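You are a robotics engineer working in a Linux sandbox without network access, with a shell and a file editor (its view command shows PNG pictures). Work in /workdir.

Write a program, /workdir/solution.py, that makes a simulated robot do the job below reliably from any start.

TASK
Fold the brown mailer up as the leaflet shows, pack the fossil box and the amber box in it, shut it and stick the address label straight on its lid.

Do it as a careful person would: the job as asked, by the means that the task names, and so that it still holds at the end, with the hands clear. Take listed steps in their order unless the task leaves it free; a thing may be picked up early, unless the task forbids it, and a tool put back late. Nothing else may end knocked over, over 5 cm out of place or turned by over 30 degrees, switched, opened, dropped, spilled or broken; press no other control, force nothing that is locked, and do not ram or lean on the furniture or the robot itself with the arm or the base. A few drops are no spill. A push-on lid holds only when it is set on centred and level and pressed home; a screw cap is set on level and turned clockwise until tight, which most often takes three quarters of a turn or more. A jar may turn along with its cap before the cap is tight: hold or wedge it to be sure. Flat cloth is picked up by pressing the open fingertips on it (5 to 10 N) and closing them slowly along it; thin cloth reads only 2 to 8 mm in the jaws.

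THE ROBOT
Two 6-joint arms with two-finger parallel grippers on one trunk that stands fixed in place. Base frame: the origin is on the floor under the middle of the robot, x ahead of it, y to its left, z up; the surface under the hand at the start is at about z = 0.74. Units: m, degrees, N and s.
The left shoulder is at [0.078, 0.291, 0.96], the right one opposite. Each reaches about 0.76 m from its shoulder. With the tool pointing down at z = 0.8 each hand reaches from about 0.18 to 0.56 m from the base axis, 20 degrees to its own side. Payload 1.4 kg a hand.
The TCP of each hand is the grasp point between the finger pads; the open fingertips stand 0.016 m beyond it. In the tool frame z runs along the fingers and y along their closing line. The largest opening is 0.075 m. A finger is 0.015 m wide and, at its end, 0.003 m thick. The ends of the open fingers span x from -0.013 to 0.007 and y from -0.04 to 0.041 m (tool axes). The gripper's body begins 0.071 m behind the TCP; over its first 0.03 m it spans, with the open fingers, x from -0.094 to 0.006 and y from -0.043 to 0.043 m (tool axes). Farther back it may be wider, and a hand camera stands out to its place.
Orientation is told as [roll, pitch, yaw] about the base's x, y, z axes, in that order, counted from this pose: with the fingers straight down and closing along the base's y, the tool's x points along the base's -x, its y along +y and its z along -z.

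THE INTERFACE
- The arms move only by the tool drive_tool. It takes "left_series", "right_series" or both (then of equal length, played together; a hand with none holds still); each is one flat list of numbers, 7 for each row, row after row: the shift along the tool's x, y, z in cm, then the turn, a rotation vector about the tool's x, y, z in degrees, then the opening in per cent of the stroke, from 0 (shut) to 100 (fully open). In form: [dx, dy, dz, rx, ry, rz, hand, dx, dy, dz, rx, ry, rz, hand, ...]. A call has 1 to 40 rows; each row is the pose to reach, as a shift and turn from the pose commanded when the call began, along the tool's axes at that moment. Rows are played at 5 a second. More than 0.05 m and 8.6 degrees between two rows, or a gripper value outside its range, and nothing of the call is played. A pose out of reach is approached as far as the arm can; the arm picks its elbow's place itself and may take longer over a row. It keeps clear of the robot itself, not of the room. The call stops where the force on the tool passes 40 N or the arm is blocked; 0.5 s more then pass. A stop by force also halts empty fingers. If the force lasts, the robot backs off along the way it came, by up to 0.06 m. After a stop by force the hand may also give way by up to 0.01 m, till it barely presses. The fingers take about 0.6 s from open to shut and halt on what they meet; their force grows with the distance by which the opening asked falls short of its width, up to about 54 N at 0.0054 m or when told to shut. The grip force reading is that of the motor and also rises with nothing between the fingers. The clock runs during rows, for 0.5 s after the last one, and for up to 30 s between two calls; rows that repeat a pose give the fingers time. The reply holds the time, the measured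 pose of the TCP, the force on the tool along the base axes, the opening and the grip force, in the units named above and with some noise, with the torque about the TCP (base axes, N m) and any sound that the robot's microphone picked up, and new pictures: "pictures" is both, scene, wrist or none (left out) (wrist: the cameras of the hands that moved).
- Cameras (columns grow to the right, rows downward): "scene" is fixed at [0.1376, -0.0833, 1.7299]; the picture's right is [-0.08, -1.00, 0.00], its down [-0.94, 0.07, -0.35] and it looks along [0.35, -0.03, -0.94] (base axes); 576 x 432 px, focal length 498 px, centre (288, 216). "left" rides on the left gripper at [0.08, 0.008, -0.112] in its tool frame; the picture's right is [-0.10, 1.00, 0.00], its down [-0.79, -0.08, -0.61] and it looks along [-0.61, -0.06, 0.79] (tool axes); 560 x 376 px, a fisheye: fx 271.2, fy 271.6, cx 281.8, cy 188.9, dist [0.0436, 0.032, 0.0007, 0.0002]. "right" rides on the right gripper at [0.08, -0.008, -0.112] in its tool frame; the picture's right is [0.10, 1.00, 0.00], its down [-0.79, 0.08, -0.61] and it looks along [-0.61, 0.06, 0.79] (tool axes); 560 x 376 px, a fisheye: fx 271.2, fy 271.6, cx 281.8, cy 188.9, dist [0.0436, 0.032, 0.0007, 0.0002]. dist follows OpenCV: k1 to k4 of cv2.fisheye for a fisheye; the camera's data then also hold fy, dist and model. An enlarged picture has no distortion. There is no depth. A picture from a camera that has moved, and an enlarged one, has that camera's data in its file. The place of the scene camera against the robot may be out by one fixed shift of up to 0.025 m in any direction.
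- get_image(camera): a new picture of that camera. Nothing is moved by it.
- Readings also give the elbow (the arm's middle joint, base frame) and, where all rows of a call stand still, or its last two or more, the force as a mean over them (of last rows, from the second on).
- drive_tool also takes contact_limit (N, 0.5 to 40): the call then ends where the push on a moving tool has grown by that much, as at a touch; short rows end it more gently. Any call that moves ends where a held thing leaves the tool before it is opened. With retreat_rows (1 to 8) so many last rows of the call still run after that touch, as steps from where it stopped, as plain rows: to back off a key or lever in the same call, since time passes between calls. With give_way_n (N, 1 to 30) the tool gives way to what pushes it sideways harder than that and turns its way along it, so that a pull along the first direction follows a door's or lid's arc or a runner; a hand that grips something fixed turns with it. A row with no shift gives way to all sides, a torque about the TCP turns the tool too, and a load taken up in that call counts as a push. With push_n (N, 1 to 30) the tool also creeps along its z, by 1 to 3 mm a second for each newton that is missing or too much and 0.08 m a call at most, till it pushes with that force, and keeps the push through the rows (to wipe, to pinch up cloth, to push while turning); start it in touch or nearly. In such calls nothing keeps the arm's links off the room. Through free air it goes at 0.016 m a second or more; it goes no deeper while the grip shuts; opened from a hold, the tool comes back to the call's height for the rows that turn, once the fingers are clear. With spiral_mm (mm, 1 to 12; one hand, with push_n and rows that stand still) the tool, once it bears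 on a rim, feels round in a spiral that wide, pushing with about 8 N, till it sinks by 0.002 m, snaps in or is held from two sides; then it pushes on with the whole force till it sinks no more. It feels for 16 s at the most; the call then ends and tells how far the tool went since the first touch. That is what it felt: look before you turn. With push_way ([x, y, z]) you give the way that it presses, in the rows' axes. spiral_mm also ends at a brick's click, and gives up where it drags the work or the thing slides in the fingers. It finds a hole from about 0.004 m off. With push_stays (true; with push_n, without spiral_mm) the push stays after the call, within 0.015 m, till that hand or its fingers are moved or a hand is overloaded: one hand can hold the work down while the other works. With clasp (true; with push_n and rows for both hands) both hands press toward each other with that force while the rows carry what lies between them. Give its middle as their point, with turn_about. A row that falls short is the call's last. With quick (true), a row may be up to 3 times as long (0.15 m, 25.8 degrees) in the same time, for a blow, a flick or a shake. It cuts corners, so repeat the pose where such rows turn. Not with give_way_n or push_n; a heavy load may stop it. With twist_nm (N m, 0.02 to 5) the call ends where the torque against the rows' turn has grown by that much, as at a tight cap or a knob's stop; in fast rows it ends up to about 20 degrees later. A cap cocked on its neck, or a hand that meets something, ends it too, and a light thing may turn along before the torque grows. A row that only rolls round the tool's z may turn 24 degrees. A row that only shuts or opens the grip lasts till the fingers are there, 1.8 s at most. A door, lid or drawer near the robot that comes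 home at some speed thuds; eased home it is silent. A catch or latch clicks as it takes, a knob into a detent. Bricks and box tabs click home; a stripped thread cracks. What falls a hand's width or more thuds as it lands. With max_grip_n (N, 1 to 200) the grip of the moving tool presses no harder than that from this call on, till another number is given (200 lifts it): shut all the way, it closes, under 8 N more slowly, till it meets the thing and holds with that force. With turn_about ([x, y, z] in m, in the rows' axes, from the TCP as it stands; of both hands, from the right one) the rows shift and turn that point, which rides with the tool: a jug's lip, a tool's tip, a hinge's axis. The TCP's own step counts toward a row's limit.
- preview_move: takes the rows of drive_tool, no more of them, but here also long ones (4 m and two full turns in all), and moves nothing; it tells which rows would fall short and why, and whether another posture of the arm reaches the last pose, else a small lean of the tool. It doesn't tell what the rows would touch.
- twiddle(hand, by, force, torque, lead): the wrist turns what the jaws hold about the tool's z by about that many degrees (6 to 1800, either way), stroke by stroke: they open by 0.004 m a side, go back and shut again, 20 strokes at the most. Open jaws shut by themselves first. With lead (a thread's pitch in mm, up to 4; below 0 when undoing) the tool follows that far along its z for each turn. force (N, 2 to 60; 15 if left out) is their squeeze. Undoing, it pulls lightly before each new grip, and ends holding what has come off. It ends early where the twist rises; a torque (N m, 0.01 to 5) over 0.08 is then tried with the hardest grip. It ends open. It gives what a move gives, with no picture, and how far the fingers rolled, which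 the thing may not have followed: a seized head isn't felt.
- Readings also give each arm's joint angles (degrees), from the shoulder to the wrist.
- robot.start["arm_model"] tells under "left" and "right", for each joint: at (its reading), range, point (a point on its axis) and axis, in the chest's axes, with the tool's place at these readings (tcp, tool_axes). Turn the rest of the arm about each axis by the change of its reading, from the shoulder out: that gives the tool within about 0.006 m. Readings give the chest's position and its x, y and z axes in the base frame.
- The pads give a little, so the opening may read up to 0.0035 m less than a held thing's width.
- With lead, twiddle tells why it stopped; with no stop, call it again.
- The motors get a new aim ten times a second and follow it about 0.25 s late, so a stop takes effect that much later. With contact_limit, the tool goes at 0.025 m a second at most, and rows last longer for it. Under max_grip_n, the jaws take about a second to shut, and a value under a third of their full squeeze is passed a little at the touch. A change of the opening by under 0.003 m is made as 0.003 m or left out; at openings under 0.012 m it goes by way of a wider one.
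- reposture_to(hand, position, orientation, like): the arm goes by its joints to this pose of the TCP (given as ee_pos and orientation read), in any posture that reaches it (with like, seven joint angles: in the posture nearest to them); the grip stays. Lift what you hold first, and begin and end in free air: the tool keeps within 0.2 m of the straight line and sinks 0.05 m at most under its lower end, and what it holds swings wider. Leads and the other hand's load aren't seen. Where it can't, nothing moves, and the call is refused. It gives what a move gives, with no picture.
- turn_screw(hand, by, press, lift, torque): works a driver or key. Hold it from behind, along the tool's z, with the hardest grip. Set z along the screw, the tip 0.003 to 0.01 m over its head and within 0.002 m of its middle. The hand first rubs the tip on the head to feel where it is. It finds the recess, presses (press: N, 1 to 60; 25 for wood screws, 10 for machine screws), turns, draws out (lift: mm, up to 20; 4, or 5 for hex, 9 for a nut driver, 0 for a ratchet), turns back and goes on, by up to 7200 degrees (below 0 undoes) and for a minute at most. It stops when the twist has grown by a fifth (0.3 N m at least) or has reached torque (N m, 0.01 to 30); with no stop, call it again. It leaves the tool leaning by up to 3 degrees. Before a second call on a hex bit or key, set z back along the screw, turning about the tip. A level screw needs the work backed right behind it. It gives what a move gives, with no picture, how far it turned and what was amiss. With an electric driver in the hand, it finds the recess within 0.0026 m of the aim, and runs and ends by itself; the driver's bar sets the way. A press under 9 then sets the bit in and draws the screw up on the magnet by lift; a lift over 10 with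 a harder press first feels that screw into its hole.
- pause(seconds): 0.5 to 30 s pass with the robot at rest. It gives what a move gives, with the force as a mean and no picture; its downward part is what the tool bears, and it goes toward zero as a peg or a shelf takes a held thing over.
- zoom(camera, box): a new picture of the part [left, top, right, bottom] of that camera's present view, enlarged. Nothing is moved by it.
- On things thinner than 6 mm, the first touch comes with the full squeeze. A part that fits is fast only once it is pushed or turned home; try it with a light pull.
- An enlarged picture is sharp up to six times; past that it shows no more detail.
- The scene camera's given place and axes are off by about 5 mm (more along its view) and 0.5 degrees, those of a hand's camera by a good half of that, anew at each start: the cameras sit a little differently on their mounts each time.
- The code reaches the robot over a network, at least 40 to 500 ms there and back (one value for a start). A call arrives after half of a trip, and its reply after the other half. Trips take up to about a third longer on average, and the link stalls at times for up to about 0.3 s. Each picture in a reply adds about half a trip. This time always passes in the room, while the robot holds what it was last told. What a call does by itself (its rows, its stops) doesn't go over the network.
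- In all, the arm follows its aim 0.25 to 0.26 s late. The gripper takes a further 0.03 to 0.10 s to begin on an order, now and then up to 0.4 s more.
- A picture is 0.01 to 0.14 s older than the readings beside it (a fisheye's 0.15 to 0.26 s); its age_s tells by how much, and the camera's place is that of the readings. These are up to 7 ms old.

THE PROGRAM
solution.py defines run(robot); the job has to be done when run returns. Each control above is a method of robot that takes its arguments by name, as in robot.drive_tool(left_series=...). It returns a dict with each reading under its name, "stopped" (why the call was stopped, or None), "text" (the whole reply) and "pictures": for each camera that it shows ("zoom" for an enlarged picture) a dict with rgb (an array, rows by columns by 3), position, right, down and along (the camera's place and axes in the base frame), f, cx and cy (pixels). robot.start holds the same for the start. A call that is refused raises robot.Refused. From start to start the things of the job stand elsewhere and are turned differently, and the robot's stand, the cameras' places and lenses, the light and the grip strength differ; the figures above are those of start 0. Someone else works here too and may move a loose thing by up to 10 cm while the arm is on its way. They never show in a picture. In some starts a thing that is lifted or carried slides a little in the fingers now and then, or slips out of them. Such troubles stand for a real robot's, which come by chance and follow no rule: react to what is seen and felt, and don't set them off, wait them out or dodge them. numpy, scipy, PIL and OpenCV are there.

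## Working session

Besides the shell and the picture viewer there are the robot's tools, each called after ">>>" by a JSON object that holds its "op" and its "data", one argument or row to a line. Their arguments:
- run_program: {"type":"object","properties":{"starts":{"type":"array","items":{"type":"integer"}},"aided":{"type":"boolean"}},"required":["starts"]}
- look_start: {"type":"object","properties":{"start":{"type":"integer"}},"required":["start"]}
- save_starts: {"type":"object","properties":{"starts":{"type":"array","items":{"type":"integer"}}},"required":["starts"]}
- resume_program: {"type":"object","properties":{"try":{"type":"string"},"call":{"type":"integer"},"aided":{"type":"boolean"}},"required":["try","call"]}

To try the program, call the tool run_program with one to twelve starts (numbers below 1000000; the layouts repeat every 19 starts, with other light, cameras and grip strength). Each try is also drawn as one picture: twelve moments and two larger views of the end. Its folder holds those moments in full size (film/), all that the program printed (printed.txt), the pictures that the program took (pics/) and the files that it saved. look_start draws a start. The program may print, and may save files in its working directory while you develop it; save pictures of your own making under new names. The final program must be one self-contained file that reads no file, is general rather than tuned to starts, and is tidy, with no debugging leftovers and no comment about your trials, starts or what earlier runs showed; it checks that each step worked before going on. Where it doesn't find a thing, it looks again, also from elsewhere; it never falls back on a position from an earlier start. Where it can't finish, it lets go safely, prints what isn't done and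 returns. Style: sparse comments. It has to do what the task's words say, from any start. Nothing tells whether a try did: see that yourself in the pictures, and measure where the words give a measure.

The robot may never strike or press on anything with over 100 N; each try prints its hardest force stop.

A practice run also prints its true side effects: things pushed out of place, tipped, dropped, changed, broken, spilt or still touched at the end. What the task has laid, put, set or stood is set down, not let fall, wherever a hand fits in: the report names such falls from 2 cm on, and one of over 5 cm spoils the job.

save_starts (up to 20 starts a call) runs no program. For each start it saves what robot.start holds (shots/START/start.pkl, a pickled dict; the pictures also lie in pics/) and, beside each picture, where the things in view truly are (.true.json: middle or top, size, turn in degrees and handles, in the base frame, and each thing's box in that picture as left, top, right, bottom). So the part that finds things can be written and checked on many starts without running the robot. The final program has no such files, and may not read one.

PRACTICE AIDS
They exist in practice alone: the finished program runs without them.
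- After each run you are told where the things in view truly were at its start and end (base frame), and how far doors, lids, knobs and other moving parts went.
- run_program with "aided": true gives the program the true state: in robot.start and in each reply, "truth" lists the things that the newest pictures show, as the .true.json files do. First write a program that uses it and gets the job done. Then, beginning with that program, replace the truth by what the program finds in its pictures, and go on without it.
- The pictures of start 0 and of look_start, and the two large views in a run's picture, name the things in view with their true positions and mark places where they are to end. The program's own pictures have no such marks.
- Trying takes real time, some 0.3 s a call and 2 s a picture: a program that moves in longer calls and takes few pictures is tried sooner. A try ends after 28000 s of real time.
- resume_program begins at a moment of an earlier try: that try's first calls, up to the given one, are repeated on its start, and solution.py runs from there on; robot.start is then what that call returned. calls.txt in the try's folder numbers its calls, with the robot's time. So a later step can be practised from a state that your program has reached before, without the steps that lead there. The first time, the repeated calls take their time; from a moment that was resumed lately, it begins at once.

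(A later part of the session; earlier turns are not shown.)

```bash
cd /workdir && cat core.py
```

```text
LEFT,RIGHT=1,-1;HAND={LEFT:'left',RIGHT:'right'}
DOWN=np.diag([-1.,1,-1]);JI=[0,1,3,4,5,6]
STIFF=np.array([80,80,80,10,10,10.])
FLEX=rad([.06,.05,.07,.5,.3,.2]);PLAY=rad([-.19,-.05,-.05,0,-.1,-.1]);QMID=np.array([0,.7,1.5,.7,1.57,0])
ARM_SIGMA=np.r_[rad([1.8]*6),rad([.8]*6),FLEX*.7,rad([.3,.25,.25,.4,.35,.35]),[.7]*3,[1.]*3]
SCENE,CREASES,THING,STATES=slice(3,9),slice(69,85),85,88;ARM={LEFT:9,RIGHT:39}
class Trouble(Exception):
    """A move or a look went wrong."""
class Kin:
    def __init__(s,m):
        chest=np.array([0,0,960.])
        s.at=rad(m['at'])[JI]; s.lim=rad(m['range'])[JI]
        s.pt=np.array(m['point'])[JI]*1000+chest; s.ax=unit(np.array(m['axis'])[JI])
        U,_,V=np.linalg.svd(np.array(m['tool_axes']).T); s.T=frame(U@V,np.array(m['tcp'])*1000+chest)
    def fk(s,q):
        R=np.eye(3);t=np.zeros(3);P=[];A=[]
        for pt,ax,Ri in zip(s.pt,s.ax,Rv(s.ax*(q-s.at)[:,None])):
            P.append(R@pt+t);A.append(R@ax);t=t+R@(pt-Ri@pt);R=R@Ri
        return frame(R,t)@s.T,np.array(P),np.array(A)
    def solve(s,T):
        """Joint angles for tool poses, in closed form."""
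        T0,pt,ax=s.fk(rad([0,0,90,0,90,0]));centre=np.array([pt[4,0],*pt[5,1:]]);upper,fore=(pt[2:4]-pt[1:3])[:,::2]@[1,1j]
        w=T[...,:3,:3]@app(inv(T0),centre)+T[...,:3,3]-pt[0];heading=np.arctan2(w[...,1],w[...,0])
        x,z=(Rv(-UP*heading.reshape(-1,1)).reshape(T[...,:3,:3].shape)@T[...,:3,k,None] for k in(0,2));x,z=x[...,0],z[...,0]
        pitch=np.arctan2(-z[...,2],z[...,0]);down=np.stack([-np.sin(pitch),0*pitch,-np.cos(pitch)],-1)
        d=np.hypot(w[...,0],w[...,1])+1j*w[...,2]-(pt[1]-pt[0])[::2]@[1,1j]-(centre[0]-pt[3,0])*np.exp(-1j*pitch)
        bend=np.arccos(np.clip((abs(d)**2-abs(upper)**2-abs(fore)**2)/2/abs(upper*fore),-1,1))
        q2=np.angle(upper/d*(1+abs(fore/upper)*np.exp(-1j*bend)));q3=bend-np.angle(upper/fore)
        return np.stack([heading*ax[0,2],q2,q3+np.pi/2,pitch-q2-q3,np.pi/2+np.arcsin(np.clip(z[...,1],-1,1))*ax[4,2],np.arctan2(dot(np.cross(down,x),z),dot(down,x))[...,0]*ax[5,0]],-1)
    def room(s,q):
        """Roughly how many mm the tool is from a joint's limit or the arm's full stretch."""
        return np.minimum(3*np.degrees(np.minimum(q-s.lim[:,0],s.lim[:,1]-q).min(-1)),510*(.995-np.cos(q[...,2]/2-rad(7))))
    def within(s,q,margin):
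        low=np.maximum(s.lim[:,0],rad([-180,-180,28,-180,-180,-180]));return np.clip(q,low+rad(margin),s.lim[:,1]-rad(margin))
    def ik(s,T,q=None):
        q=s.solve(T) if q is None else q.copy()
        for _ in range(15):
            T0,P,A=s.fk(q);J=np.vstack([np.cross(A,T0[:3,3]-P).T,A.T*200])
            e=np.r_[T[:3,3]-T0[:3,3],rv(T[:3,:3]@T0[:3,:3].T)*200]
            if np.abs(e).max()<.01:break
            d=np.linalg.solve(J.T@J+10*np.eye(6),J.T@e);q=s.within(q+d*min(1,.4/np.abs(d).max()),-4)
        return q,norm(e)<15
    def loads(s,q,p,F):
        T,P,A=s.fk(q);g=np.zeros(6)
        for m,c,k in((1.2,(P[1]+P[2])/2,2),(1,(P[2]+P[3])/2,3),(.45,P[3]*.3+P[4]*.7,4),(.4,P[5],5),(.7,app(T,[-40,0,-90]),6)):
            g[:k]-=np.cross(A[:k],c-P[:k])[:,2]*m*.0098
        return g,np.cross(A,p-P)@F/1000
def tipoff(g,side): return np.array([-2,side*g/2,16.])
class P:
    """A fingertip's place (side 0: between both), the tool's rotation, the opening, and the force to press with."""
    def __init__(s,p,R,g=0,side=0,F=(0,0,0)): s.p=np.array(p,float);s.R=R;s.g=g;s.side=side;s.F=np.array(F,float)
    def T(s): return frame(s.R,s.p-s.R@tipoff(s.g,s.side))
    def moved(s,M): return P(app(M,s.p),M[:3,:3]@s.R,s.g,s.side,M[:3,:3]@s.F)
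    def on(s,side): return s.but(p=app(s.T(),tipoff(s.g,side)),side=side)
    def at(s,T): return s.but(p=app(T,tipoff(s.g,s.side)),R=T[:3,:3])
    def to(s,o,t): return P(s.p+(o.p-s.p)*t,s.R@Rv(rv(s.R.T@o.R)*t),s.g+(o.g-s.g)*t,o.side,s.F+(o.F-s.F)*t)
    def but(s,d=0,**k): return P(**{**vars(s),'p':s.p+d,**k})
    def slack(s): return s.but(F=(0,0,0))
def W(h,p,o,g=0,side=0,F=(0,0,0)):
    """A pose of the left hand with o = yaw, pitch and roll, mirrored for the right one."""
    m=np.array([1,h,1]);return P(m*p,Rz(h*o[0])@Rx(h*o[2])@Ry(-o[1])@DOWN,g,h*side,m*F)
def screws(A,Pt,C): return np.vstack([(np.cross(A,C[:3,3]-Pt)@C[:3,:3]).T,(A@C[:3,:3]).T*200])
def shifts(A,C): return np.vstack([(A@C[:3,:3]).T,np.zeros((3,len(A)))])
class Arm:
    """One soft arm: where its tool truly is, and what to command for a wanted pose and force."""
    def __init__(s,h,start,x):
        s.name=HAND[h];s.K=Kin(start['arm_model'][s.name]);s.x=x;s.dir=np.zeros(6);s.tau=np.zeros(6);s.read(start)
        s.goal=P([0,0,0],DOWN,min(s.w,75));s.cmd=s.Tr;s.here();s.lag=np.tile(rad([.28,.85,.65,.55,.45,.45]),(2,1))
        s.mount=inv(s.Tr)@Cam(start['pictures'][s.name]).T;s.mount[:3,3]=80,8*h,-112
    def read(s,r):
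        s.Tr=frame(Rot.from_euler('xyz',r[s.name+'_orientation'],degrees=True).as_matrix()@DOWN,np.array(r[s.name+'_ee_pos'])*1000)
        s.w=r[s.name+'_gripper_width']*1000;s.q=s.K.ik(s.Tr,rad(r[s.name+'_joint angles'])[JI])[0]
    def slip(s,q):
        """True minus read joint angles, their derivative by the calibration, and the torques of the wanted force."""
        g,t=s.K.loads(q,s.goal.p,s.goal.F);B=np.hstack([np.diag(v) for v in(np.ones(6),q-QMID,g-t,np.ones(6))])
        return B@s.x[:24]+FLEX*(g-t)+PLAY*s.dir,B,t
    def pose(s): return s.K.fk(s.q+s.slip(s.q)[0])
    def here(s): s.qt=s.q+s.slip(s.q)[0];s.goal=s.goal.at(s.pose()[0])
    def force(s):
        T,Pt,A=s.pose();p=s.goal.at(T).p;J=np.cross(A,p-Pt)
        return s.goal.F+np.linalg.solve(J.T@(J/STIFF[:,None])/1000,s.goal.p-p)
    def camera(s):
        T,Pt,A=s.pose();tip=frame(p=[0,0,16]);C=T@tip@twist(s.x[24:])@inv(tip)@s.mount;R=T[:3,:3]
        return C,np.c_[screws(A,Pt,C)@s.slip(s.q)[1],shifts(R.T,C),screws(R.T,app(T,[0,0,16]),C)/200]
    def aim(s,w):
        """The pose to command, and what it gives: the wanted pose, with no more force than the arm can strain for."""
        q,ok=s.K.ik(w.T(),s.qt);s.goal=w;t=s.slip(q)[2];strain=norm(s.K.fk(q+t/STIFF)[0][:3,3]-w.T()[:3,3])
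        if not ok:raise Trouble(f'{w.p.round()} is out of reach for the {s.name} arm')
        if strain>111:return s.aim(w.but(F=w.F*108/strain))
        s.dir=np.clip(s.dir+(q-s.qt+.15*(t-s.tau)/STIFF)/rad(.1),-1,1);s.qt=q;s.tau=t
        d,_,t=s.slip(q-s.slip(q)[0]);s.qd=q-d
        return s.K.fk(s.K.within(s.qd+s.dir*np.where(s.dir>0,*s.lag)+t/STIFF,.5))[0],w
def named(h,**ang): return {(k if k in PANELS else k+'LR'[h<0]):a for k,a in ang.items()}
def listed(path): return path if isinstance(path,list) else[path]
def shortened(last,rows):
    """Splits the rows that step farther than the robot allows."""
    out={h:[] for h in rows}
    for row in zip(*rows.values()):
        steps=[inv(last[h])@T for h,(T,_) in zip(rows,row)];n=int(max(max(norm(D[:3,3])/48,norm(rv(D[:3,:3]))/rad(8.3)) for D in steps))+1
        for h,D,(T,w) in zip(rows,steps,row):out[h]+=[(last[h]@frame(Rv(rv(D[:3,:3])*t),D[:3,3]*t),w) for t in np.arange(1,n+1)/n];last[h]=T
    return out
class Rig:
    """The robot, with one Kalman filter for the mailer, its creases, the thing in view, the scene camera and both arms' errors."""
    def __init__(s,robot):
        s.r=robot;s.x=np.zeros(STATES);s.P=np.diag(np.r_[1,1,1,[14]*3,[1.7]*3,ARM_SIGMA,ARM_SIGMA,[.3]*16,1,1,1]**2)
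        s.A={h:Arm(h,robot.start,s.x[k:k+30]) for h,k in ARM.items()};s.eye=Cam(robot.start['pictures']['scene'])
        s.fixed=set();s.holding={};s.clicks=0;s.obstacles=[];s.put_back=None;s.edge=0;s.foot=TABLE;s.places={};s.reserved=[]
        s.parked={h:parking(h,a.K,s.eye.T[:3,3]) for h,a in s.A.items()}
    @property
    def M(s): return frame(Rv(UP*s.x[2]),[*s.x[:2],TABLE])
    @property
    def ang(s): return dict(zip(HINGES,s.x[CREASES]))
    def angle(s,h,name): return s.ang[name if name in PANELS else name+'LR'[h<0]]
    def place(s,thing): return frame(Rv(UP*s.x[THING+2]),[*s.x[THING:THING+2],s.foot]) if thing else s.M
    def scene(s): return s.eye.T@twist(s.x[SCENE])
    def now(s,h): return s.A[h].goal.moved(inv(s.M))
    def tip(s,h): a=s.A[h];return app(inv(s.M)@a.pose()[0],tipoff(a.w,a.goal.side))
    def force(s,h): return s.M[:3,:3].T@s.A[h].force()
    def wait(s,seconds): s.r.pause(seconds=seconds)
    def assume(s,k,values,sd):
        k=k+np.arange(len(values));s.x[k]=values;s.P[k]=0;s.P[:,k]=0;s.P[k,k]=np.square(sd)
    def expect(s,sd,h=LEFT,**ang):
        for name,a in named(h,**ang).items():s.assume(CREASES.start+HINGES.index(name),[a],sd)
    def fix(s,h=LEFT,**ang): s.expect(.05,h,**ang);s.fixed=s.fixed|set(named(h,**ang))
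    def expect_thing(s,x,y,yaw,foot): s.assume(THING,[x,y,yaw],[6,6,.1]);s.foot=foot
    def doubt(s,mm): s.P[:3,:3]+=np.diag([mm,mm,mm/100])**2
    def fit(s,cam,C,Jc,loose,thing):
        """Fits the mailer or a thing to a picture and updates the filter; returns the share of its outline that was found."""
        O=s.place(thing);k=THING if thing else 0;n=7 if thing else 22;J=np.zeros((n,STATES));y0=np.zeros(n);extra=np.r_[[25.]*6,np.zeros(n-6)]
        J[:6]=Jc;J[:6,k:k+2]=shifts(np.eye(3)[:2],C);J[:6,k+2:k+3]=screws(UP[None],O[:3,3],C)
        if not thing:
            free=np.array([name not in s.fixed for name in HINGES]);J[6:,CREASES]=np.eye(16);y0[6:]=s.x[CREASES];extra[6:]=2*free-.2;s.P[CREASES,CREASES]+=np.diag(free*.3)
        spread=lambda:J@s.P@J.T+np.eye(n)*.25;S=spread()+np.diag(extra)
        y,H,hits,share=fit_thing(cam,inv(C)@O,y0,S,thing) if thing else fit_mailer(cam,inv(C)@O,y0,S)
        if hits<15 or share<.27:return 0
        pull=(H+inv(S))@(y-y0)
        for i in range(8):
            S=spread();dy=np.linalg.solve(H+inv(S),pull)
            if dy[:6]@inv(S[:6,:6])@dy[:6]<9:break
            s.P+=np.diag(loose**2)*1.6**i
        S=spread();dy=np.linalg.solve(H+inv(S),pull);G=s.P@J.T@inv(S);s.x+=G@dy;s.P-=G@(S-inv(H+inv(S)))@G.T;s.P=(s.P+s.P.T)/2
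        return share
    def picture(s,camera): return Cam(s.r.get_image(camera=camera)['pictures'][camera])
    def look(s,h,thing=None):
        k=ARM[h];C,Ja=s.A[h].camera();J=np.zeros((6,STATES));J[:,k:k+30]=-Ja;loose=np.zeros(STATES);loose[k:k+30]=ARM_SIGMA*np.repeat([.05,.1,.2,.7,.3],6)
        return s.fit(s.picture(HAND[h]),C,J,loose,thing)
    def survey(s,thing=None):
        half=np.array([4,3])*(16.25 if thing else 32.5);middle=app(inv(s.scene())@s.place(thing),(0,0,0) if thing else(40,0,30))
        u=np.clip(s.eye.px(middle),half,s.eye.rgb.shape[1::-1]-half);cam=Cam(s.r.zoom(camera='scene',box=np.r_[u-half,u+half].tolist())['pictures']['zoom'])
        C=s.scene()@inv(s.eye.T)@cam.T;J=np.zeros((6,STATES));loose=np.zeros(STATES);k=THING if thing else 0;loose[k:k+3]=1.5,1.5,rad(.7);axes=s.eye.T[:3,:3].T
        J[:,SCENE]=-np.hstack([shifts(axes,C),screws(axes,s.eye.T[:3,3],C)/200]);return s.fit(cam,C,J,loose,thing)
    def check_mount(s,h):
        a=s.A[h];place,error,score=camera_place(Cam(s.r.zoom(camera=a.name,box=[175,70,390,285])['pictures']['zoom']),a.mount,a.w)
        if error<1.5 and score>.25:a.mount[:3,3]=place
    def anchor(s,h):
        """Makes the commanded pose a known one again."""
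        a=s.A[h];a.cmd=a.Tr;orientation=Rot.from_matrix(a.Tr[:3,:3]@DOWN).as_euler('xyz',degrees=True)
        with suppress(s.r.Refused):a.read(s.r.reposture_to(hand=a.name,position=(a.Tr[:3,3]/1000).tolist(),orientation=orientation.tolist(),like=np.degrees(np.insert(a.q,2,0)).tolist()))
    def play(s,rows,**options):
        """Drives rows of (commanded pose, wanted pose) for each hand, and goes on after harmless stops."""
        stops=0
        while all(rows.values()):
            rows=shortened({h:s.A[h].cmd for h in rows},rows)
            series={HAND[h]+'_series':[float(v) for T,w in R[:40] for D in[inv(s.A[h].cmd)@T] for v in(*D[:3,3]/10,*np.degrees(rv(D[:3,:3])),np.clip(w.g/.75,0,100))] for h,R in rows.items()}
            reply=s.r.drive_tool(**series,**options);text=reply['text'];s.clicks+=''.join(re.findall('heard:.*',text)).count('click')
            stop=re.search(r'stopped in row (\d+) \((\w+) hand',text);by_holder=bool(stop) and stop[2]+'_series' not in series
            harmless=bool(stop) and stops<4 and(by_holder or 'left the tool' in text);n=int(stop[1]) if harmless else 40
            for a in s.A.values():a.read(reply)
            for h,R in rows.items():s.A[h].cmd,s.A[h].goal=R[:n][-1];rows[h]=R[n-harmless:]
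            if reply['stopped'] or 'out of reach' in text:
                held={h:s.now(h) for h in s.holding if h not in rows};stops+=1
                for h,a in s.A.items():s.anchor(h);a.goal=a.goal.slack();a.here()
                for h,w in held.items():s.bear(h,w.but(F=w.F*(1-.12*by_holder)),s.holding[h])
                if not harmless:raise Trouble(reply['stopped'] or 'a hand could not get to its pose')
    def go(s,paths,step=30,hold=0,free=0,**options):
        """Moves hands through poses in the mailer's frame; free > 0 says that they end in the air, to learn the joints' lag."""
        paths={h:[w.moved(s.M) for w in listed(path)] for h,path in paths.items()};legs=list(zip(*paths.values()));rows={h:[] for h in paths}
        for k,leg in enumerate(legs):
            pairs=[((rows[h][-1] if k else s.A[h].goal).on(w.side),w) for h,w in zip(paths,leg)]
            n=int(np.ceil(max(max(1,norm(w.p-v.p)/step,np.degrees(norm(rv(v.R.T@w.R)))/5.5,norm(w.F-v.F)/2.5,norm(w.T()[:3,3]-v.T()[:3,3])/32) for v,w in pairs)))
            last=k==len(legs)-1;times=np.r_[1:n,[n-.35,n-.1] if last and step>10 else[],[n]*(1+hold*last)]/n
            for h,(v,w) in zip(paths,pairs):rows[h]+=[v.to(w,t) for t in times]
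        for h in paths:
            a=s.A[h];k=ARM[h]+18+np.arange(6);keep=np.exp(-norm(a.K.solve(rows[h][-1].T())-a.qt)/.6)
            s.x[k]*=keep;s.P[k]*=keep;s.P[:,k]*=keep;s.P[k,k]+=ARM_SIGMA[18:24]**2*(1-keep**2)
        try:
            plans={h:copy(s.A[h]) for h in paths};rows={h:[plans[h].aim(w) for w in R] for h,R in rows.items()}
            s.play(rows,**options)
            for h,plan in plans.items():a=s.A[h];a.dir,a.qt,a.qd,a.tau=plan.dir,plan.qt,plan.qd,plan.tau
        except(Trouble,s.r.Refused) as error:
            for h in paths:s.holding.pop(h,None);s.A[h].qt=s.A[h].K.solve(s.A[h].goal.T())
            raise Trouble(str(error)) from None
        for h in paths:
            a=s.A[h]
            if free and norm(s.tip(h)-s.now(h).p)>17:raise Trouble(f'something is in the way of the {a.name} hand')
            a.lag=np.clip(a.lag+np.array([a.dir==1,a.dir==-1])*(a.qd-a.q)*a.dir*free,rad(-.2),rad(1.2))
    def move(s,h,path,**options): s.go({h:path},**options)
    def bear(s,h,w,where,**options):
        """Lets a hand hold the mailer down, with less force if the robot stops at that much."""
        try:s.move(h,w,**options)
        except Trouble:s.move(h,w.but(F=w.F*.8),**options)
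        s.holding[h]=where
    def arc(s,h,path):
        """Leads up to a path from above, along a line that is straight in the joints."""
        K=s.A[h].K;path=listed(path);start=s.now(h).slack();up,over=(w.but(UP*max(130-w.p[2],5)) for w in(start,path[0]))
        q0,q1=(K.within(K.solve(w.moved(s.M).T()),6) for w in(up,over));s.holding.pop(h,None)
        return [start.but(UP*4)]+[(over if t else up).at(inv(s.M)@K.fk(q0+(q1-q0)*t)[0]) for t in np.arange(7)/6]+path
    def swing(s,h,path,**options): s.go({h:s.arc(h,path)},**options)
    def aside(s,*hands):
        out={h:s.parked[h].moved(inv(s.M)) for h in hands or HAND}
        paths={h:s.arc(h,w) for h,w in out.items() if norm(s.now(h).p-w.p)>20}
        if paths:s.go(paths)
        for h in paths:
            if norm(s.tip(h)-out[h].p)>16:s.anchor(h)
    def insist(s,h,least=0):
        """Adds the level force that the fingertip lacks to get to its place."""
        w=s.now(h);ahead=unit(w.F*[1,1,0]);more=(s.force(h)-w.F)*[1,1,0];more+=ahead*max(least-more@ahead,0)
        s.move(h,w.but(F=w.F+more*2.5/max(norm(more),2.5)),hold=2)
    def check_pinch(s,h,least=1,most=6):
        if not least<s.A[h].w<most:raise Trouble(f'the fingers hold {s.A[h].w:.1f} mm')
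class Rehearsal(Rig):
    """Notes the poses that steps would go through, and moves nothing."""
    def __init__(s,b):
        vars(s).update(vars(b),x=b.x.copy(),P=b.P.copy(),A={h:copy(a) for h,a in b.A.items()},holding=dict(b.holding))
        s.poses={h:[b.now(h)]*(h in b.holding) for h in HAND}
    def go(s,paths,**options):
        for h,path in paths.items():s.poses[h]+=listed(path);s.A[h].goal=s.poses[h][-1].moved(s.M)
    def arc(s,h,path): s.holding.pop(h,None);return path
    def tip(s,h): return s.now(h).p
    def force(s,h): return s.now(h).F
    def look(s,*_): return 1
    survey=wait=aside=check_pinch=insist=look
def ring(x,y,z): return densify([(*p,z) for p in((x[0],y[0]),(x[1],y[0]),(x[1],y[1]),(x[0],y[1]),(x[0],y[0]))],22)
HULL=np.vstack([ring((-94,6),(-43,43),z) for z in(-55,-101)]+[ring((-80,-8),(-36,36),z) for z in(-135,-170)]+[ring((72,98),(-22,22),z) for z in(-100,-128)]+[[(x,y,z) for x,z in((-95,-40),(-60,-28),(4,-25)) for y in(-25,25)]])
def block(O,x,y,z): return inv(O@frame(p=np.mean([x,y,z],1))),np.ptp([x,y,z],axis=1)/2
TRUNK=[block(np.eye(4),(-300,175),(-600,600),(0,860))]+[block(np.eye(4),(-300,190),(h*200,h*400),(0,930)) for h in HAND]
OPEN_MAILER=[block(np.eye(4),*size) for size in(((-56,56),(-88,88),(0,64)),((44,66),(-123,123),(0,145)),((40,70),(-76,76),(0,218)))]
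def parking(h,K,eye):
    """A pose to wait in, in which the arm hides little of the table from the scene camera."""
    rays=unit(np.array(list(product(range(260,600,30),range(-420,421,40),(TABLE,TABLE+80))))-eye)
    def hidden(w):
        limbs=densify(K.fk(K.solve(w.T()))[1][1:],30);body=np.vstack([limbs,app(w.T(),HULL)])-eye
        radius=np.r_[[55]*len(limbs),[20]*len(HULL)];along=np.maximum(rays@body.T,0);return((body**2).sum(1)-along**2<radius**2).any(1).mean()
    poses=[W(h,p,(yaw,pitch,0),40) for p,yaw,pitch in(((200,560,950),30,15),((30,570,950),60,15),((390,410,1080),20,45),((400,290,1080),0,45))]
    return min(poses,key=lambda w:hidden(w)+.04*poses.index(w))
def gap(points,blocks):
    """The least distance of some points from any of these blocks, below 0 inside."""
    points=np.moveaxis(points,-1,0).astype('f4',order='C');least=np.inf
    for O,half in blocks:
        x,y,z=(abs(np.tensordot(row[:3],points,1)+row[3])-size for row,size in zip(O[:3].astype('f4'),half.astype('f4')))
        least=np.minimum(least,np.maximum(np.maximum(x,y),z).min(-1))
    return least
def ease(b,h,path,blocks=()):
    """How comfortably a hand takes these poses: the least of its clearance and its joints' room, 36 mm at most."""
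    K=b.A[h].K;T=np.array([w.moved(b.M).T() for w in path]);points=np.vstack([app(t,HULL) for t in T])
    return min(K.room(K.solve(T)).min(),gap(points,[*TRUNK,*blocks]),points[:,2].min()-TABLE,36)
def frames(places): return np.array([frame(Rv(UP*yaw),[x,y,TABLE]) for x,y,yaw in places])
def carried(points,M): return points@M[:,:3,:3].transpose(0,2,1)+M[:,None,:3,3]
def thinned(cloud): return cloud[np.unique(np.round(cloud/12),axis=0,return_index=True)[1]]
def rim(b): return np.vstack([app(T,densify([(*p,0) for p in PANELS[n][3]],20)) for n,T in fold(b.ang).items()])
def comfort(b,steps,places):
    """The ease of some steps at each of these places of the mailer, counting what stands around it."""
    trial=Rehearsal(b)
    for step in steps:step(trial)
    M=frames(places);cloud=[rim(b)*[1,.95,1]];worst=np.minimum(places[:,0]-b.edge-70,36)
    for h,poses in trial.poses.items():
        if poses:K=b.A[h].K;worst=np.minimum(worst,K.room(K.solve(M[:,None]@np.array([w.T() for w in poses]))).min(1))
        cloud+=[app(w.T(),HULL) for w in poses]+[[w.on(side).p for side in HAND] for w in poses]
    cloud=thinned(np.vstack(cloud));cloud=cloud[(cloud[:,2]<210)&(norm(cloud[:,:2],axis=1)>110)]
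    for i in filter(len,np.array_split(np.flatnonzero(worst>-20),20)):
        gaps=[worst[i],gap(carried(cloud,M[i]),b.obstacles)+12,gap(carried(cloud[cloud[:,2]>20],M[i]),TRUNK)]
        if b.reserved:gaps.append(gap(carried(thinned(np.vstack(b.reserved)),inv(M[i])),OPEN_MAILER))
        worst[i]=np.min(gaps,0)
    return np.maximum(worst,-30)
def route(b,goal):
    """Frames from the mailer's place to a goal, on a line that is bowed to keep it off its neighbours."""
    t=np.linspace(0,1,7)[:,None];outline=rim(b);way=lambda bow:frames(b.x[:3]+(goal-b.x[:3])*t+np.sin(np.pi*t)*bow*[1,1,1/120])
    bows=np.array(list(product((0,-20,20),(0,-15,15,-30,30),(0,-15,15))))*min(norm((goal-b.x[:3])*[1,1,120])/100,1)
    return way(max(bows,key=lambda bow:min(gap(carried(outline,way(bow)[1:-1]),b.obstacles).min(),6)-norm(bow)/10))
def best_place(b,steps,later=()):
    """The worth of the best place of the mailer for some steps, and that place."""
    grid=np.stack(np.meshgrid(range(258,472,12),range(-140,161,20),rad(range(-42,43,6)),indexing='ij'),-1);places=grid.reshape(-1,3)
    worth=np.minimum(comfort(b,steps,places),27);around=uniform_filter(worth.reshape(grid.shape[:3]),3,mode='constant').ravel()
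    worth=(worth+np.minimum(around,worth))/2-norm((places-b.x[:3])*[1,1,120],axis=1)/50;top=np.argsort(-worth)[:150]
    if later:worth[top]+=.4*np.minimum(comfort(b,later,places[top]),24)
    k=top[worth[top].argmax()];return worth[k],places[k]
```

```bash
cd /workdir && cat vis.py
```

```text
import re
from contextlib import suppress
from copy import copy
from functools import partial
from itertools import product
import cv2
import numpy as np
from scipy.ndimage import uniform_filter
from scipy.spatial.distance import cdist
from scipy.spatial.transform import Rotation as Rot
rad=np.radians
def Rv(v): return Rot.from_rotvec(v).as_matrix()
def rv(R): return Rot.from_matrix(R).as_rotvec()
def Rx(a): return Rv([rad(a),0,0])
def Ry(a): return Rv([0,rad(a),0])
def Rz(a): return Rv([0,0,rad(a)])
UP=np.array([0,0,1.])
def unit(v): return v/np.linalg.norm(v,axis=-1,keepdims=True)
def frame(R=np.eye(3),p=(0,0,0)):
    T=np.eye(4);T[:3,:3]=R;T[:3,3]=p;return T
def app(T,P): return np.asarray(P,float)@T[:3,:3].T+T[:3,3]
inv=np.linalg.inv;norm=np.linalg.norm
CARD=2.8
def _panels():
    def sym(h): return h+[(x,-y) for x,y in h[::-1]]
    notch=[(-112.6+10*np.sin(a),10*np.cos(a)) for a in rad([0,30,60,85])]
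    ear=[(56,82.4),(56.4,128.4),(60,132.2),(94.8,132.2),(108.5,107),(110.2,82.4)]
    wing=[(115.5,74.7),(116.5,82),(120,90),(126,98),(135,106.5),(146,114.5),(158.8,122.2),(192.4,122.2),(208.5,74.7)]
    P={'base':(None,0,0,sym([(-54,85.6),(54,85.6)])),
       'front':('base',0,-54,sym([(-54,82.4),(-112.6,82.4)]+notch)),
       'back':('base',0,54,sym([(54,82.4),(112.9,82.4)])),
       'lid':('back',0,112.9,sym([(112.9,74.7),(216,74.7)])),
       'tuck':('lid',0,216,sym([(216,69.3),(250,69.3),(258,66.5),(265,60),(268.4,50)]))}
    for s,k in((1,'L'),(-1,'R')):
        m=lambda pts,sx=1:[(sx*x,s*y) for x,y in pts]
        tab=lambda c:[(c+9.5,207.2),(c+8,209.8),(c-8,209.8),(c-9.5,207.2)]
        P['earF'+k]=('front',1,s*82.4,m(ear,-1));P['earB'+k]=('back',1,s*82.4,m(ear))
        P['wing'+k]=('lid',1,s*74.7,m(wing))
        P['outer'+k]=('base',1,s*85.6,m([(-54,85.6),(-55,90),(-55,144.7),(55,144.7),(55,90),(54,85.6)]))
        P['top'+k]=('outer'+k,1,s*144.7,m([(-51,144.7),(51,144.7),(51,151.5),(-51,151.5)]))
        P['inner'+k]=('top'+k,1,s*151.5,m([(-51,151.5),(51,151.5),(48,207.2)]+tab(28)+tab(-28)+[(-48,207.2)]))
    return P
PANELS=_panels(); NAMES=list(PANELS)
SLOTS=[[(x+a*11.1,y+b*2.15) for a,b in((-1,-1),(1,-1),(1,1),(-1,1))] for x in(-28.2,28.2) for y in(-78.7,78.7)]
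MAP=np.full((1700,1800),-1,np.int16)
def _cell(P): return (np.asarray(P)[...,:2]+[130,225])*4
for i,n in enumerate(NAMES): cv2.fillPoly(MAP,[np.round((_cell(PANELS[n][3])[:,::-1]-.5)*16).astype('i4')],i,shift=4)
for sl in SLOTS: cv2.fillPoly(MAP,[np.round((_cell(sl)[:,::-1]-.5)*16).astype('i4')],-1,shift=4)
def panel_at(P):
    c=np.clip(np.nan_to_num(_cell(P)),0,[1699,1799]).astype(int); return MAP[c[...,0],c[...,1]]
def fold(ang):
    T={}
    for n,(par,ax,at,_) in PANELS.items():
        if par is None: T[n]=np.eye(4);continue
        a=rad(ang.get(n,0))*np.sign(at); c,s=np.cos(a),np.sin(a)
        R=np.eye(3);R[ax,ax]=R[2,2]=c;R[2,ax]=s;R[ax,2]=-s
        p=np.array([0,0,CARD/2]);p[ax]=at
        T[n]=T[par]@frame(R,p-R@p)
    return T
def _edges(step=2.5):
    E=[]
    for i,poly in [(i,PANELS[n][3]) for i,n in enumerate(NAMES)]+[(0,s) for s in SLOTS]:
        poly=np.array(poly,float)
        for a,b in zip(poly,np.roll(poly,-1,0)):
            L=np.linalg.norm(b-a);k=int(round(L/step))
            for t in(np.arange(k)+.5)/max(k,1):
                p=a+(b-a)*t;d=(b-a)/L;n=np.array([d[1],-d[0]])
                if panel_at(p+n*.8)==i:n=-n
                E.append([i,*p,*n,panel_at(p+n*.8),panel_at(p+n*3.2)])
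    return np.array(E)
EDGES=_edges()
def cast(T,eye,dirs,skip=None):
    best=np.full(dirs.shape[:-1],np.inf);who=np.full(best.shape,-1)
    for i,n in enumerate(NAMES):
        Ti=inv(T[n]);o=app(Ti,eye);d=dirs@Ti[:3,:3].T
        t=(CARD/2-o[2])/np.where(abs(d[...,2])<1e-9,1e-9,d[...,2])
        ok=(t>0)&(t<best)&(panel_at(o+t[...,None]*d)==i)
        if skip is not None: ok&=skip!=i
        best=np.where(ok,t,best);who[ok]=i
    return best,who
class Cam:
    def __init__(s,c):
        U,_,V=np.linalg.svd(np.c_[c['right'],c['down'],c['along']])
        s.T=frame(U@V,np.array(c['position'])*1000);s.rgb=c['rgb'];s.raw=c
        s.f=np.array([c['f'],c.get('fy',c['f'])]);s.c=np.array([c['cx'],c['cy']])-.5
        s.k=c.get('dist') if c.get('model')=='fisheye' else None
        L=np.log(cv2.GaussianBlur(s.rgb.astype('f4'),(0,0),.7)+4)
        s.feat=np.dstack([L[...,0]-L[...,2],L.mean(2),L[...,0]-L[...,1]])
        s.grain=np.median(abs(s.feat[2:,:,0]-s.feat[:-2,:,0])*np.exp(s.feat[1:-1,:,1]))
    def evidence(s,a,b,inner,outer,on_card):
        """How much the step from a to b looks like the card's edge."""
        tint=b[...,0]-a[...,0];light=abs(b[...,1]-a[...,1]);noise=s.grain*np.exp(-np.maximum(a[...,1],b[...,1]))
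        g=np.where(on_card,light/.1,np.maximum(tint-1.5*noise,0)/.05+light/.25)-noise/.1
        return g*(inner[...,0]>s.card-.16)*((outer[...,0]>s.card-.16)|(outer[...,1]>inner[...,1]+.3))
    def px(s,P):
        xy=P[...,:2];z=P[...,2:]
        if s.k is None: return s.c+s.f*xy/np.maximum(z,1e-3)
        r=np.linalg.norm(xy,axis=-1,keepdims=True)+1e-9;t=np.arctan2(r,z);u=t*t;k=s.k
        return s.c+s.f*xy/r*t*(1+u*(k[0]+u*(k[1]+u*(k[2]+u*k[3]))))
    def ray(s,uv):
        m=(np.asarray(uv,float)-s.c)/s.f
        if s.k is None: return unit(np.concatenate([m,np.ones_like(m[...,:1])],-1))
        r=np.linalg.norm(m,axis=-1,keepdims=True)+1e-9;t=r.copy();k=s.k
        for _ in range(8):u=t*t;t=r/(1+u*(k[0]+u*(k[1]+u*(k[2]+u*k[3]))))
        return np.concatenate([m/r*np.sin(t),np.cos(t)],-1)
    def sample(s,uv,img=None):
        uv=np.clip(uv,-1e4,1e4).astype('f4')
        return cv2.remap(s.feat if img is None else img,uv[...,0],uv[...,1],cv2.INTER_LINEAR,borderMode=cv2.BORDER_REPLICATE)
    def inside(s,uv,m=2):
        h,w=s.rgb.shape[:2];return (uv[...,0]>m)&(uv[...,0]<w-1-m)&(uv[...,1]>m)&(uv[...,1]<h-1-m)
def twist(x): return frame(Rv(x[3:6]/200),x[:3])
def dot(a,b): return (a*b).sum(-1,keepdims=True)
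HINGES=NAMES[1:]
PARENT=[-1]+[NAMES.index(PANELS[n][0]) for n in HINGES]
def _line(i): return [i]+_line(PARENT[i]) if i>0 else []
OWNER=EDGES[:,0].astype(int);SLOT=(abs(EDGES[:,1])<45)&(abs(abs(EDGES[:,2])-78.7)<3)
CARRIED=np.array([[j in _line(i) for j in range(1,len(NAMES))] for i in OWNER])
CREASE=np.array([i if k>=0 and PARENT[i]==k else k if k>0 and PARENT[k]==i else 0 for i,k in EDGES[:,[0,5]].astype(int)])
class Outline:
    """The mailer's visible edges in one picture; y = camera twist (6) and crease angles."""
    def __init__(s,cam,C0,y,use=True):
        C=twist(y)@C0;eye=inv(C)[:3,3];T=fold(dict(zip(HINGES,y[6:])));TT=np.array([T[n] for n in NAMES]);A=TT[OWNER];up=A[:,:3,2]
        P=A[:,:3,0]*EDGES[:,1:2]+A[:,:3,1]*EDGES[:,2:3]+up*CARD/2+A[:,:3,3];n=A[:,:3,0]*EDGES[:,3:4]+A[:,:3,1]*EDGES[:,4:5]
        view=unit(eye-P);facing=np.sign(dot(view,up));bend=np.clip(np.r_[0,y[6:]][CREASE],0,110)[:,None]
        hollow=(bend>20)&(facing>0);side=np.where((dot(view,n)>0)&~hollow&~SLOT[:,None],-facing,facing)
        P=P+CARD/2*(side*up-hollow*n*np.tan(rad(bend/2)));t=np.cross(n,up);out=np.cross(t,view)
        ok=use&(norm(out,axis=1)>.3)&cam.inside(cam.px(app(C,P)),6)&(app(C,P)[:,2]>20)&((CREASE==0)|(bend[:,0]>20))
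        out=unit(out)*np.sign(dot(out,n+side*up*~hollow));i=np.flatnonzero(ok)
        i=i[np.diff(np.cumsum(np.minimum(norm(cam.px(app(C,P[i]+t[i]*2.5))-cam.px(app(C,P[i])),axis=1)/6,1))//1,prepend=0)>0];dist=norm(P[i]-eye,axis=1)
        depth,who=cast(T,eye,np.stack([P[i],P[i]+out[i]*2.5])-eye,np.stack([OWNER[i],0*i-1]))
        level=(abs(dot(TT[who[1],:3,2],up[i]))[:,0]>.9)&((depth[1]-1)*dist<15)
        keep=(depth[0]>1-3/dist)&((who[1]<0)|~level|SLOT[i]);i=i[keep];s.on_card=(who[1][keep]>=0)|SLOT[i];s.weight=np.where(s.on_card&~SLOT[i],.6,1);s.i=i;s.cam=cam
        Pc=app(C,P[i]);s.uv=cam.px(Pc);s.t=unit(cam.px(app(C,P[i]+t[i]*.5))-s.uv);s.n=s.t[:,::-1]*[1,-1]
        s.n*=np.sign(dot(cam.px(app(C,P[i]+out[i]*.5))-s.uv,s.n));s.P=P[i];s.Pc=Pc;s.C=C;s.T=T
        s.weight/=np.maximum(1-cdist(s.uv,s.uv)/6,0).sum(1)
    def jacobian(s,n=None):
        G=np.hstack([dot(s.cam.px(s.Pc+e*.01)-s.uv,s.n if n is None else n)/.01 for e in np.eye(3)]);cols=[]
        for name in HINGES:
            _,ax,at,_=PANELS[name];pivot=np.array([0,0,CARD/2]);pivot[ax]=at
            axis=s.T[name][:3,1-ax]*np.sign(at)*(2*ax-1)*rad(1)
            cols.append(dot(G@s.C[:3,:3],np.cross(axis,s.P-app(s.T[name],pivot))))
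        return np.hstack([G,np.cross(s.Pc,G)/200,np.hstack(cols)*CARRIED[s.i]])
    def match(s,w):
        """Offset of the best edge within w pixels, its strength, and whether the spot is in view."""
        d=np.arange(-w-3,w+3.1,.5);line=s.uv[:,None]+s.n[:,None]*d[:,None]
        f=np.mean([s.cam.sample(line+s.t[:,None]*a) for a in(-2,0,2)],0)
        g=s.cam.evidence(f[:,4:-8],f[:,8:-4],f[:,:-12],f[:,12:],s.on_card[:,None]);d=d[6:-6]
        k=(np.minimum(g,1+g/4)*np.exp(-.5*(d/w)**2)).argmax(1);r=np.arange(len(k));m=np.clip(k,1,len(d)-2)
        a,b,c=g[r,m-1],g[r,m],g[r,m+1]
        return d[m]+.5*np.clip(.5*(a-c)/np.minimum(a-2*b+c,-1e-6),-1,1),b*(k==m),f[:,0,0]>s.cam.card-.18
    def score(s,w):
        if len(s.i)==0:return 0
        off,g,seen=s.match(w);hit=np.clip(2*g-.6,0,1)*np.exp(-.5*(off/w)**2)
        return ((1.3*hit-.3)*s.weight*seen).sum()
def refine(outline,y,y0,W0,widths):
    for w in widths:
        o=outline(y)
        if len(o.i)<10:return y,0*W0,0,0
        off,g,seen=o.match(w);J=o.jacobian()[g>.5];off=off[g>.5];dy=0*y;sg=max(.5,w/5)
        for _ in range(4):
            r=J@dy-off;W=1/(1+(r/sg)**2)**2/(3*sg)**2;H=J.T@(J*W[:,None])
            dy=dy-np.linalg.solve(H+W0,J.T@(W*r)+W0@(y+dy-y0))
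        y=y+dy
    hits=(abs(r)<1).sum();return y,H,hits,hits/max(np.sum(seen),1)
RNG=np.random.default_rng(0)
def edge_distances(cam):
    """Distance to the nearest edge of card, for each of 12 directions."""
    h,w=cam.rgb.shape[:2];uv=np.dstack(np.meshgrid(np.arange(w),np.arange(h))).astype('f4');G=[]
    N=np.array([[np.cos(a),np.sin(a)] for a in rad(np.arange(0,360,30))],'f4')
    for n in N[:6]:
        f=np.mean([cam.sample(uv+n[::-1]*np.float32([a,-a])) for a in(-2,0,2)],0);f=[cam.sample(uv+n*k,f) for k in(-1,1,-3,3)]
        G.append([cam.evidence(*f,False),cam.evidence(f[1],f[0],f[3],f[2],False)])
    G=np.concatenate(np.swapaxes(G,0,1));top=G.max(0)*.85
    return np.array([cv2.distanceTransform((~((g>.6)&(g>top)&(g>=cam.sample(uv+n,g))&(g>=cam.sample(uv-n,g)))).astype('u1'),cv2.DIST_L2,3) for g,n in zip(G,N)])
def search(o,D,y0,S,count=2500):
    """A few good poses within the prior, by annealed sampling."""
    Ju,Jv=(o.jacobian(e) for e in np.eye(2));layer=np.round(np.arctan2(o.n[:,1],o.n[:,0])/rad(30)).astype(int)%12
    L=np.linalg.cholesky(S);Ju,Jv=(Ju@L).astype('f4'),(Jv@L).astype('f4');H=(Ju.T@Ju+Jv.T@Jv)/len(Ju);e,V=np.linalg.eigh(H)
    Z=RNG.standard_normal((count,len(y0))).astype('f4')
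    for s in np.geomspace(np.clip(e.sum()**.5/2,3,12),1.5,7):
        u=np.clip(o.uv[:,0]+Z@Ju.T+.5,0,D.shape[2]-1).astype(int);v=np.clip(o.uv[:,1]+Z@Jv.T+.5,0,D.shape[1]-1).astype(int)
        best=Z[np.argsort((Z*Z).sum(1)/2-1/(1+(D[layer,v,u]/s)**2)@o.weight)[:count//25]]
        Z=np.repeat(best,25,0);Z+=RNG.standard_normal(Z.shape)*np.minimum(.5,.5*s/np.sqrt(abs(e)+1e-9))*RNG.random((count,1))@V.T
    return y0+best[[0,1,5,20]]@L.T
def best_angle(cam,C0,y,j,middle,sd):
    """The state with crease j at the angle that fits best."""
    pixels=abs(Outline(cam,C0,y).jacobian()[:,6+j]);step=np.clip(5/max(np.percentile(pixels,97),.1),1,3) if len(pixels) else 3
    tries=[np.r_[y[:6+j],a,y[7+j:]] for a in np.arange(max(-36,middle-4*sd),min(175,middle+4*sd),step)]
    return max(tries,key=lambda y:Outline(cam,C0,y).score(4)-min(((y[6+j]-middle)/sd)**2/2,4),default=y)
def fit_mailer(cam,C0,y0,S):
    W0=inv(S);sd=np.sqrt(np.diag(S));cost=lambda y:(y-y0)@W0@(y-y0)/2
    o=Outline(cam,C0,y0)
    if len(o.i)<10:return y0,0*W0,0,0
    inner=cam.sample((o.uv-o.n*12)[None])[0,:,0];inner=inner[inner>.2]
    if len(inner)<10:return y0,0*W0,0,0
    cam.card=np.percentile(inner,35);firm=~(CARRIED&(sd[6:]>4)).any(1);o=Outline(cam,C0,y0,firm)
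    starts=[y0]
    if len(o.i)>10:starts+=list(search(o,edge_distances(cam),y0,S))
    y=max((refine(lambda y:Outline(cam,C0,y,firm),np.where(sd>4*np.r_[[99]*6,[1]*16],y0,y),y0,W0,(6,4,3))[0] for y in starts),key=lambda y:Outline(cam,C0,y,firm).score(2)-cost(y))
    for j in np.flatnonzero(sd[6:]>4):y=best_angle(cam,C0,y,j,y0[6+j],sd[6+j])
    return refine(lambda y:Outline(cam,C0,y),y,y0,W0,(5,3,2,2))
def densify(P,step):
    P=np.asarray(P,float);d=np.r_[0,np.cumsum(np.linalg.norm(np.diff(P,axis=0),axis=1))]
    return np.array([np.interp(np.arange(0,d[-1],step),d,c) for c in P.T]).T
FINGER_OUTLINE=densify([(-22.5,0,-1),(-17.2,0,5.6),(-13.6,0,9.8),(-9,0,14.4),(-6,0,16.2),(2.5,0,16.4),(4,1.2,16),(4,2.1,15.5),(4,5.7,-4)],1)
def camera_place(cam,mount,width):
    rows,rhs=[],[]
    for side in(-1,1):
        at=lambda P:cam.px(app(inv(mount),(np.array(P)+[0,width/2,0])*[1,side,1]))
        uv=at(FINGER_OUTLINE);t=unit(np.gradient(uv,axis=0));n=np.c_[t[:,1],-t[:,0]]*side;shift=np.zeros(2)
        for reach,step in((50,2),(3,.25)):
            g=np.arange(-reach,reach+.1,step);S=shift+np.stack(np.meshgrid(g,g),-1).reshape(-1,1,2)
            d=cam.sample(uv+S+n*step/2+n)[...,0]-cam.sample(uv+S-n*step/2-n)[...,0]
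            score=np.tanh(d/.3).mean(1);shift=S[score.argmax(),0]
        d=mount[:3,:3]@cam.ray(at([4,1.2,16])+shift);A=np.eye(3)-np.outer(d,d)
        rows.append(A);rhs.append(A@[4,side*(width/2+1.2),16])
    A,y=np.vstack(rows),np.concatenate(rhs);o=np.linalg.lstsq(A,y,rcond=None)[0]
    return o,np.abs(A@o-y).max(),score.max()
TABLE=740
FOSSIL,AMBER,LABEL='fossil box','amber box','address label'
SIZE={FOSSIL:(70,50,17),AMBER:(66,46,17),LABEL:(75,70,0)};FOOT={FOSSIL:745,AMBER:745,LABEL:815}
def ramp(v,a,b): return np.clip((v-a)/(b-a),0,1)
def rectangle(length,width,x=0): return np.array([(x+a*length/2,b*width/2) for a,b in((-1,-1),(1,-1),(1,1),(-1,1))])
def wood(feat): return np.median(feat[(feat[...,0]>.3)&(feat[...,1]>3.5)],0)
def likeness(feat,name,table):
    tint,light,red=np.moveaxis(feat,-1,0);grey=ramp(tint,table[0]*.75,table[0]*.45)
    if name==FOSSIL:return ramp(tint,-.08,-.3)*ramp(light,table[1]-1.6,table[1]-1.2)
    if name==AMBER:return ramp(red,table[2]+.05,table[2]+.17)*ramp(tint,table[0],table[0]+.2)
    return grey*(2*ramp(light,table[1]-.5,table[1]+.1)-1)
class Block:
    """The silhouette of a box or the label in one picture; y = camera twist (6) and the edges' bloom."""
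    def __init__(s,cam,C0,y,name):
        C=twist(y)@C0;length,width,height=SIZE[name];s.cam=cam
        corners=app(C,[(*p,z) for p in rectangle(length,width) for z in(0,height)])
        hull=corners[cv2.convexHull((corners[:,:2]/np.maximum(corners[:,2:],1)).astype('f4'),returnPoints=False)[:,0]];Pc,t=[],[]
        for a,b in zip(hull,np.roll(hull,-1,0)):
            k=int(norm(cam.px(a)-cam.px(b))/4);Pc+=[a+(b-a)*(j+1)/(k+1) for j in range(k)];t+=[unit(b-a)]*k
        Pc,t=np.reshape(Pc,(-1,3)),np.reshape(t,(-1,3));s.i=np.flatnonzero(cam.inside(cam.px(Pc),6));s.Pc=Pc[s.i];s.uv=cam.px(s.Pc)
        s.t=unit(cam.px(s.Pc+t[s.i]*.5)-s.uv);s.n=s.t[:,::-1]*[1,-1];s.n*=np.sign(dot(s.n,s.uv-cam.px(corners.mean(0))));s.bloom=3*y[6]*s.n
    def jacobian(s):
        G=np.hstack([dot(s.cam.px(s.Pc+e*.01)-s.uv,s.n)/.01 for e in np.eye(3)]);return np.c_[G,np.cross(s.Pc,G)/200,np.full(len(G),3)]
    def step(s,uv,w): return s.cam.sample(uv-s.n*w,s.cam.like)-s.cam.sample(uv+s.n*w,s.cam.like)
    def match(s,w):
        d=np.arange(-w,w+.1,.5);line=s.uv+s.bloom+s.n*d[:,None,None];g=np.mean([s.step(line+s.t*a,k) for a in(-1.5,0,1.5) for k in(1,2)],0)
        k=(g*np.exp(-.3*(d[:,None]/w)**2)).argmax(0);r=np.arange(len(k));m=np.clip(k,1,len(d)-2);a,b,c=g[m-1,r],g[m,r],g[m+1,r]
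        return d[m]+.5*np.clip(.5*(a-c)/np.minimum(a-2*b+c,-1e-6),-1,1),2*b*(k==m),k>=0
def fit_thing(cam,C0,y0,S,name):
    cam.like=likeness(cam.feat,name,wood(cam.feat)).astype('f4');outline=lambda y:Block(cam,C0,y,name);o=outline(y0)
    if len(o.i)<10:return y0,0*S,0,0
    centre=C0[:3,3];J=np.array([cam.px(app(twist(e*.01),centre))-cam.px(centre) for e in np.eye(7)]).T/.01;V=J@S@J.T
    g=np.linspace(-3.5,3.5,45);Z=np.stack(np.meshgrid(g,g),-1).reshape(-1,2);shift=Z@np.linalg.cholesky(V).T
    score=np.mean([o.step(o.uv+shift[:,None],k) for k in(2,4,7)],(0,2))-.01*(Z*Z).sum(1)
    return refine(outline,y0+S@J.T@np.linalg.solve(V,shift[score.argmax()]),y0,inv(S),(9,6,4,3,2))
CELL=3
GRID=np.stack(np.meshgrid(np.arange(0,850,CELL),np.arange(-620,620,CELL),indexing='ij'),-1)
def top_view(cam,C,z):
    uv=cam.px(app(inv(C),np.dstack([GRID,GRID[...,0]*0+z])));return cam.sample(uv),cam.inside(uv)
def paint(polygons,yaw,half):
    mask=np.zeros((2*half+1,2*half+1),'u1')
    for p in polygons:cv2.fillPoly(mask,[np.round((np.array(p)@Rz(yaw)[:2,:2].T/CELL+half)[:,::-1]*16).astype('i4')],1,shift=4)
    return mask
def best_match(template,yaws,allowed):
    """Score, x, y and yaw of the best place for a template, which yields pairs of an image and a mask to average it over."""
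    found=[]
    for yaw in yaws:
        score=sum(cv2.filter2D(image.astype('f4'),-1,mask/mask.sum(),borderType=cv2.BORDER_CONSTANT) for image,mask in template(yaw))*allowed
        found.append((score.max(),*GRID.reshape(-1,2)[score.argmax()],yaw))
    return max(found)
def grown(mask,k): return cv2.dilate(mask,cv2.getStructuringElement(cv2.MORPH_ELLIPSE,(2*k+1,2*k+1)))
def spot_mailer(cam,C,ang,near):
    top,seen=top_view(cam,C,TABLE);table=wood(top[seen]);tint=top[...,0];known=seen&(tint>table[0]*.45)&(tint<table[0]+.3)
    blur=lambda v:cv2.GaussianBlur(v.astype('f4'),(0,0),15);image=np.tanh((blur(tint*known)/(blur(known)+1e-3)-tint)/.06)*known
    T=fold(ang);panels=[app(T[n],[(*p,CARD) for p in PANELS[n][3]]) for n in NAMES];eye=C[:3,3]-[*near,TABLE]
    def template(yaw):
        e=eye@Rz(yaw);mask=paint([(e+(p-e)*e[2]/(e[2]-p[:,2:]))[:,:2] for p in panels],yaw,100)
        return(image,mask&grown(1-mask,5)),(-image,grown(mask,5)-mask)
    return best_match(template,range(-60,61,3),norm(GRID-near,axis=-1)<260)
def spot_board(cam,C):
    top,seen=top_view(cam,C,TABLE);grey=abs(likeness(top,LABEL,wood(top[seen])))**.3*seen
    def template(yaw):
        board=paint([rectangle(40,400,20)],yaw,85);return(grey,board),(-grey,paint([rectangle(70,470,5)],yaw,85)&(1-board))
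    return best_match(template,range(-30,31,3),(GRID[...,0]>450)&(abs(GRID[...,1])<250))
def spot_edge(cam,C):
    top,seen=top_view(cam,C,TABLE);bare=(top[...,0]>wood(top[seen])[0]*.5)&seen
    return GRID[(bare[:,abs(GRID[0,:,1])<200].mean(1)>.6).argmax(),0,0]
def spot_thing(cam,C,name,allowed=1):
    length,width,height=SIZE[name];top,seen=top_view(cam,C,FOOT[name]+height*.7);image=likeness(top,name,wood(top[seen]))*seen
    def template(yaw):
        mask=paint([rectangle(length,width)],yaw,55)
        if name!=LABEL:return(image,mask&grown(1-mask,4)),(-image,grown(mask,5)-mask)
        feeder=paint([rectangle(105,105,45)],yaw,55)|mask
        return(image*.7,mask),(-image*.7,feeder-mask),(-abs(image)*.7,grown(feeder,20)-grown(feeder,9))
    return best_match(template,range(-55,56,5) if name==LABEL else range(-90,90,5),allowed)
```

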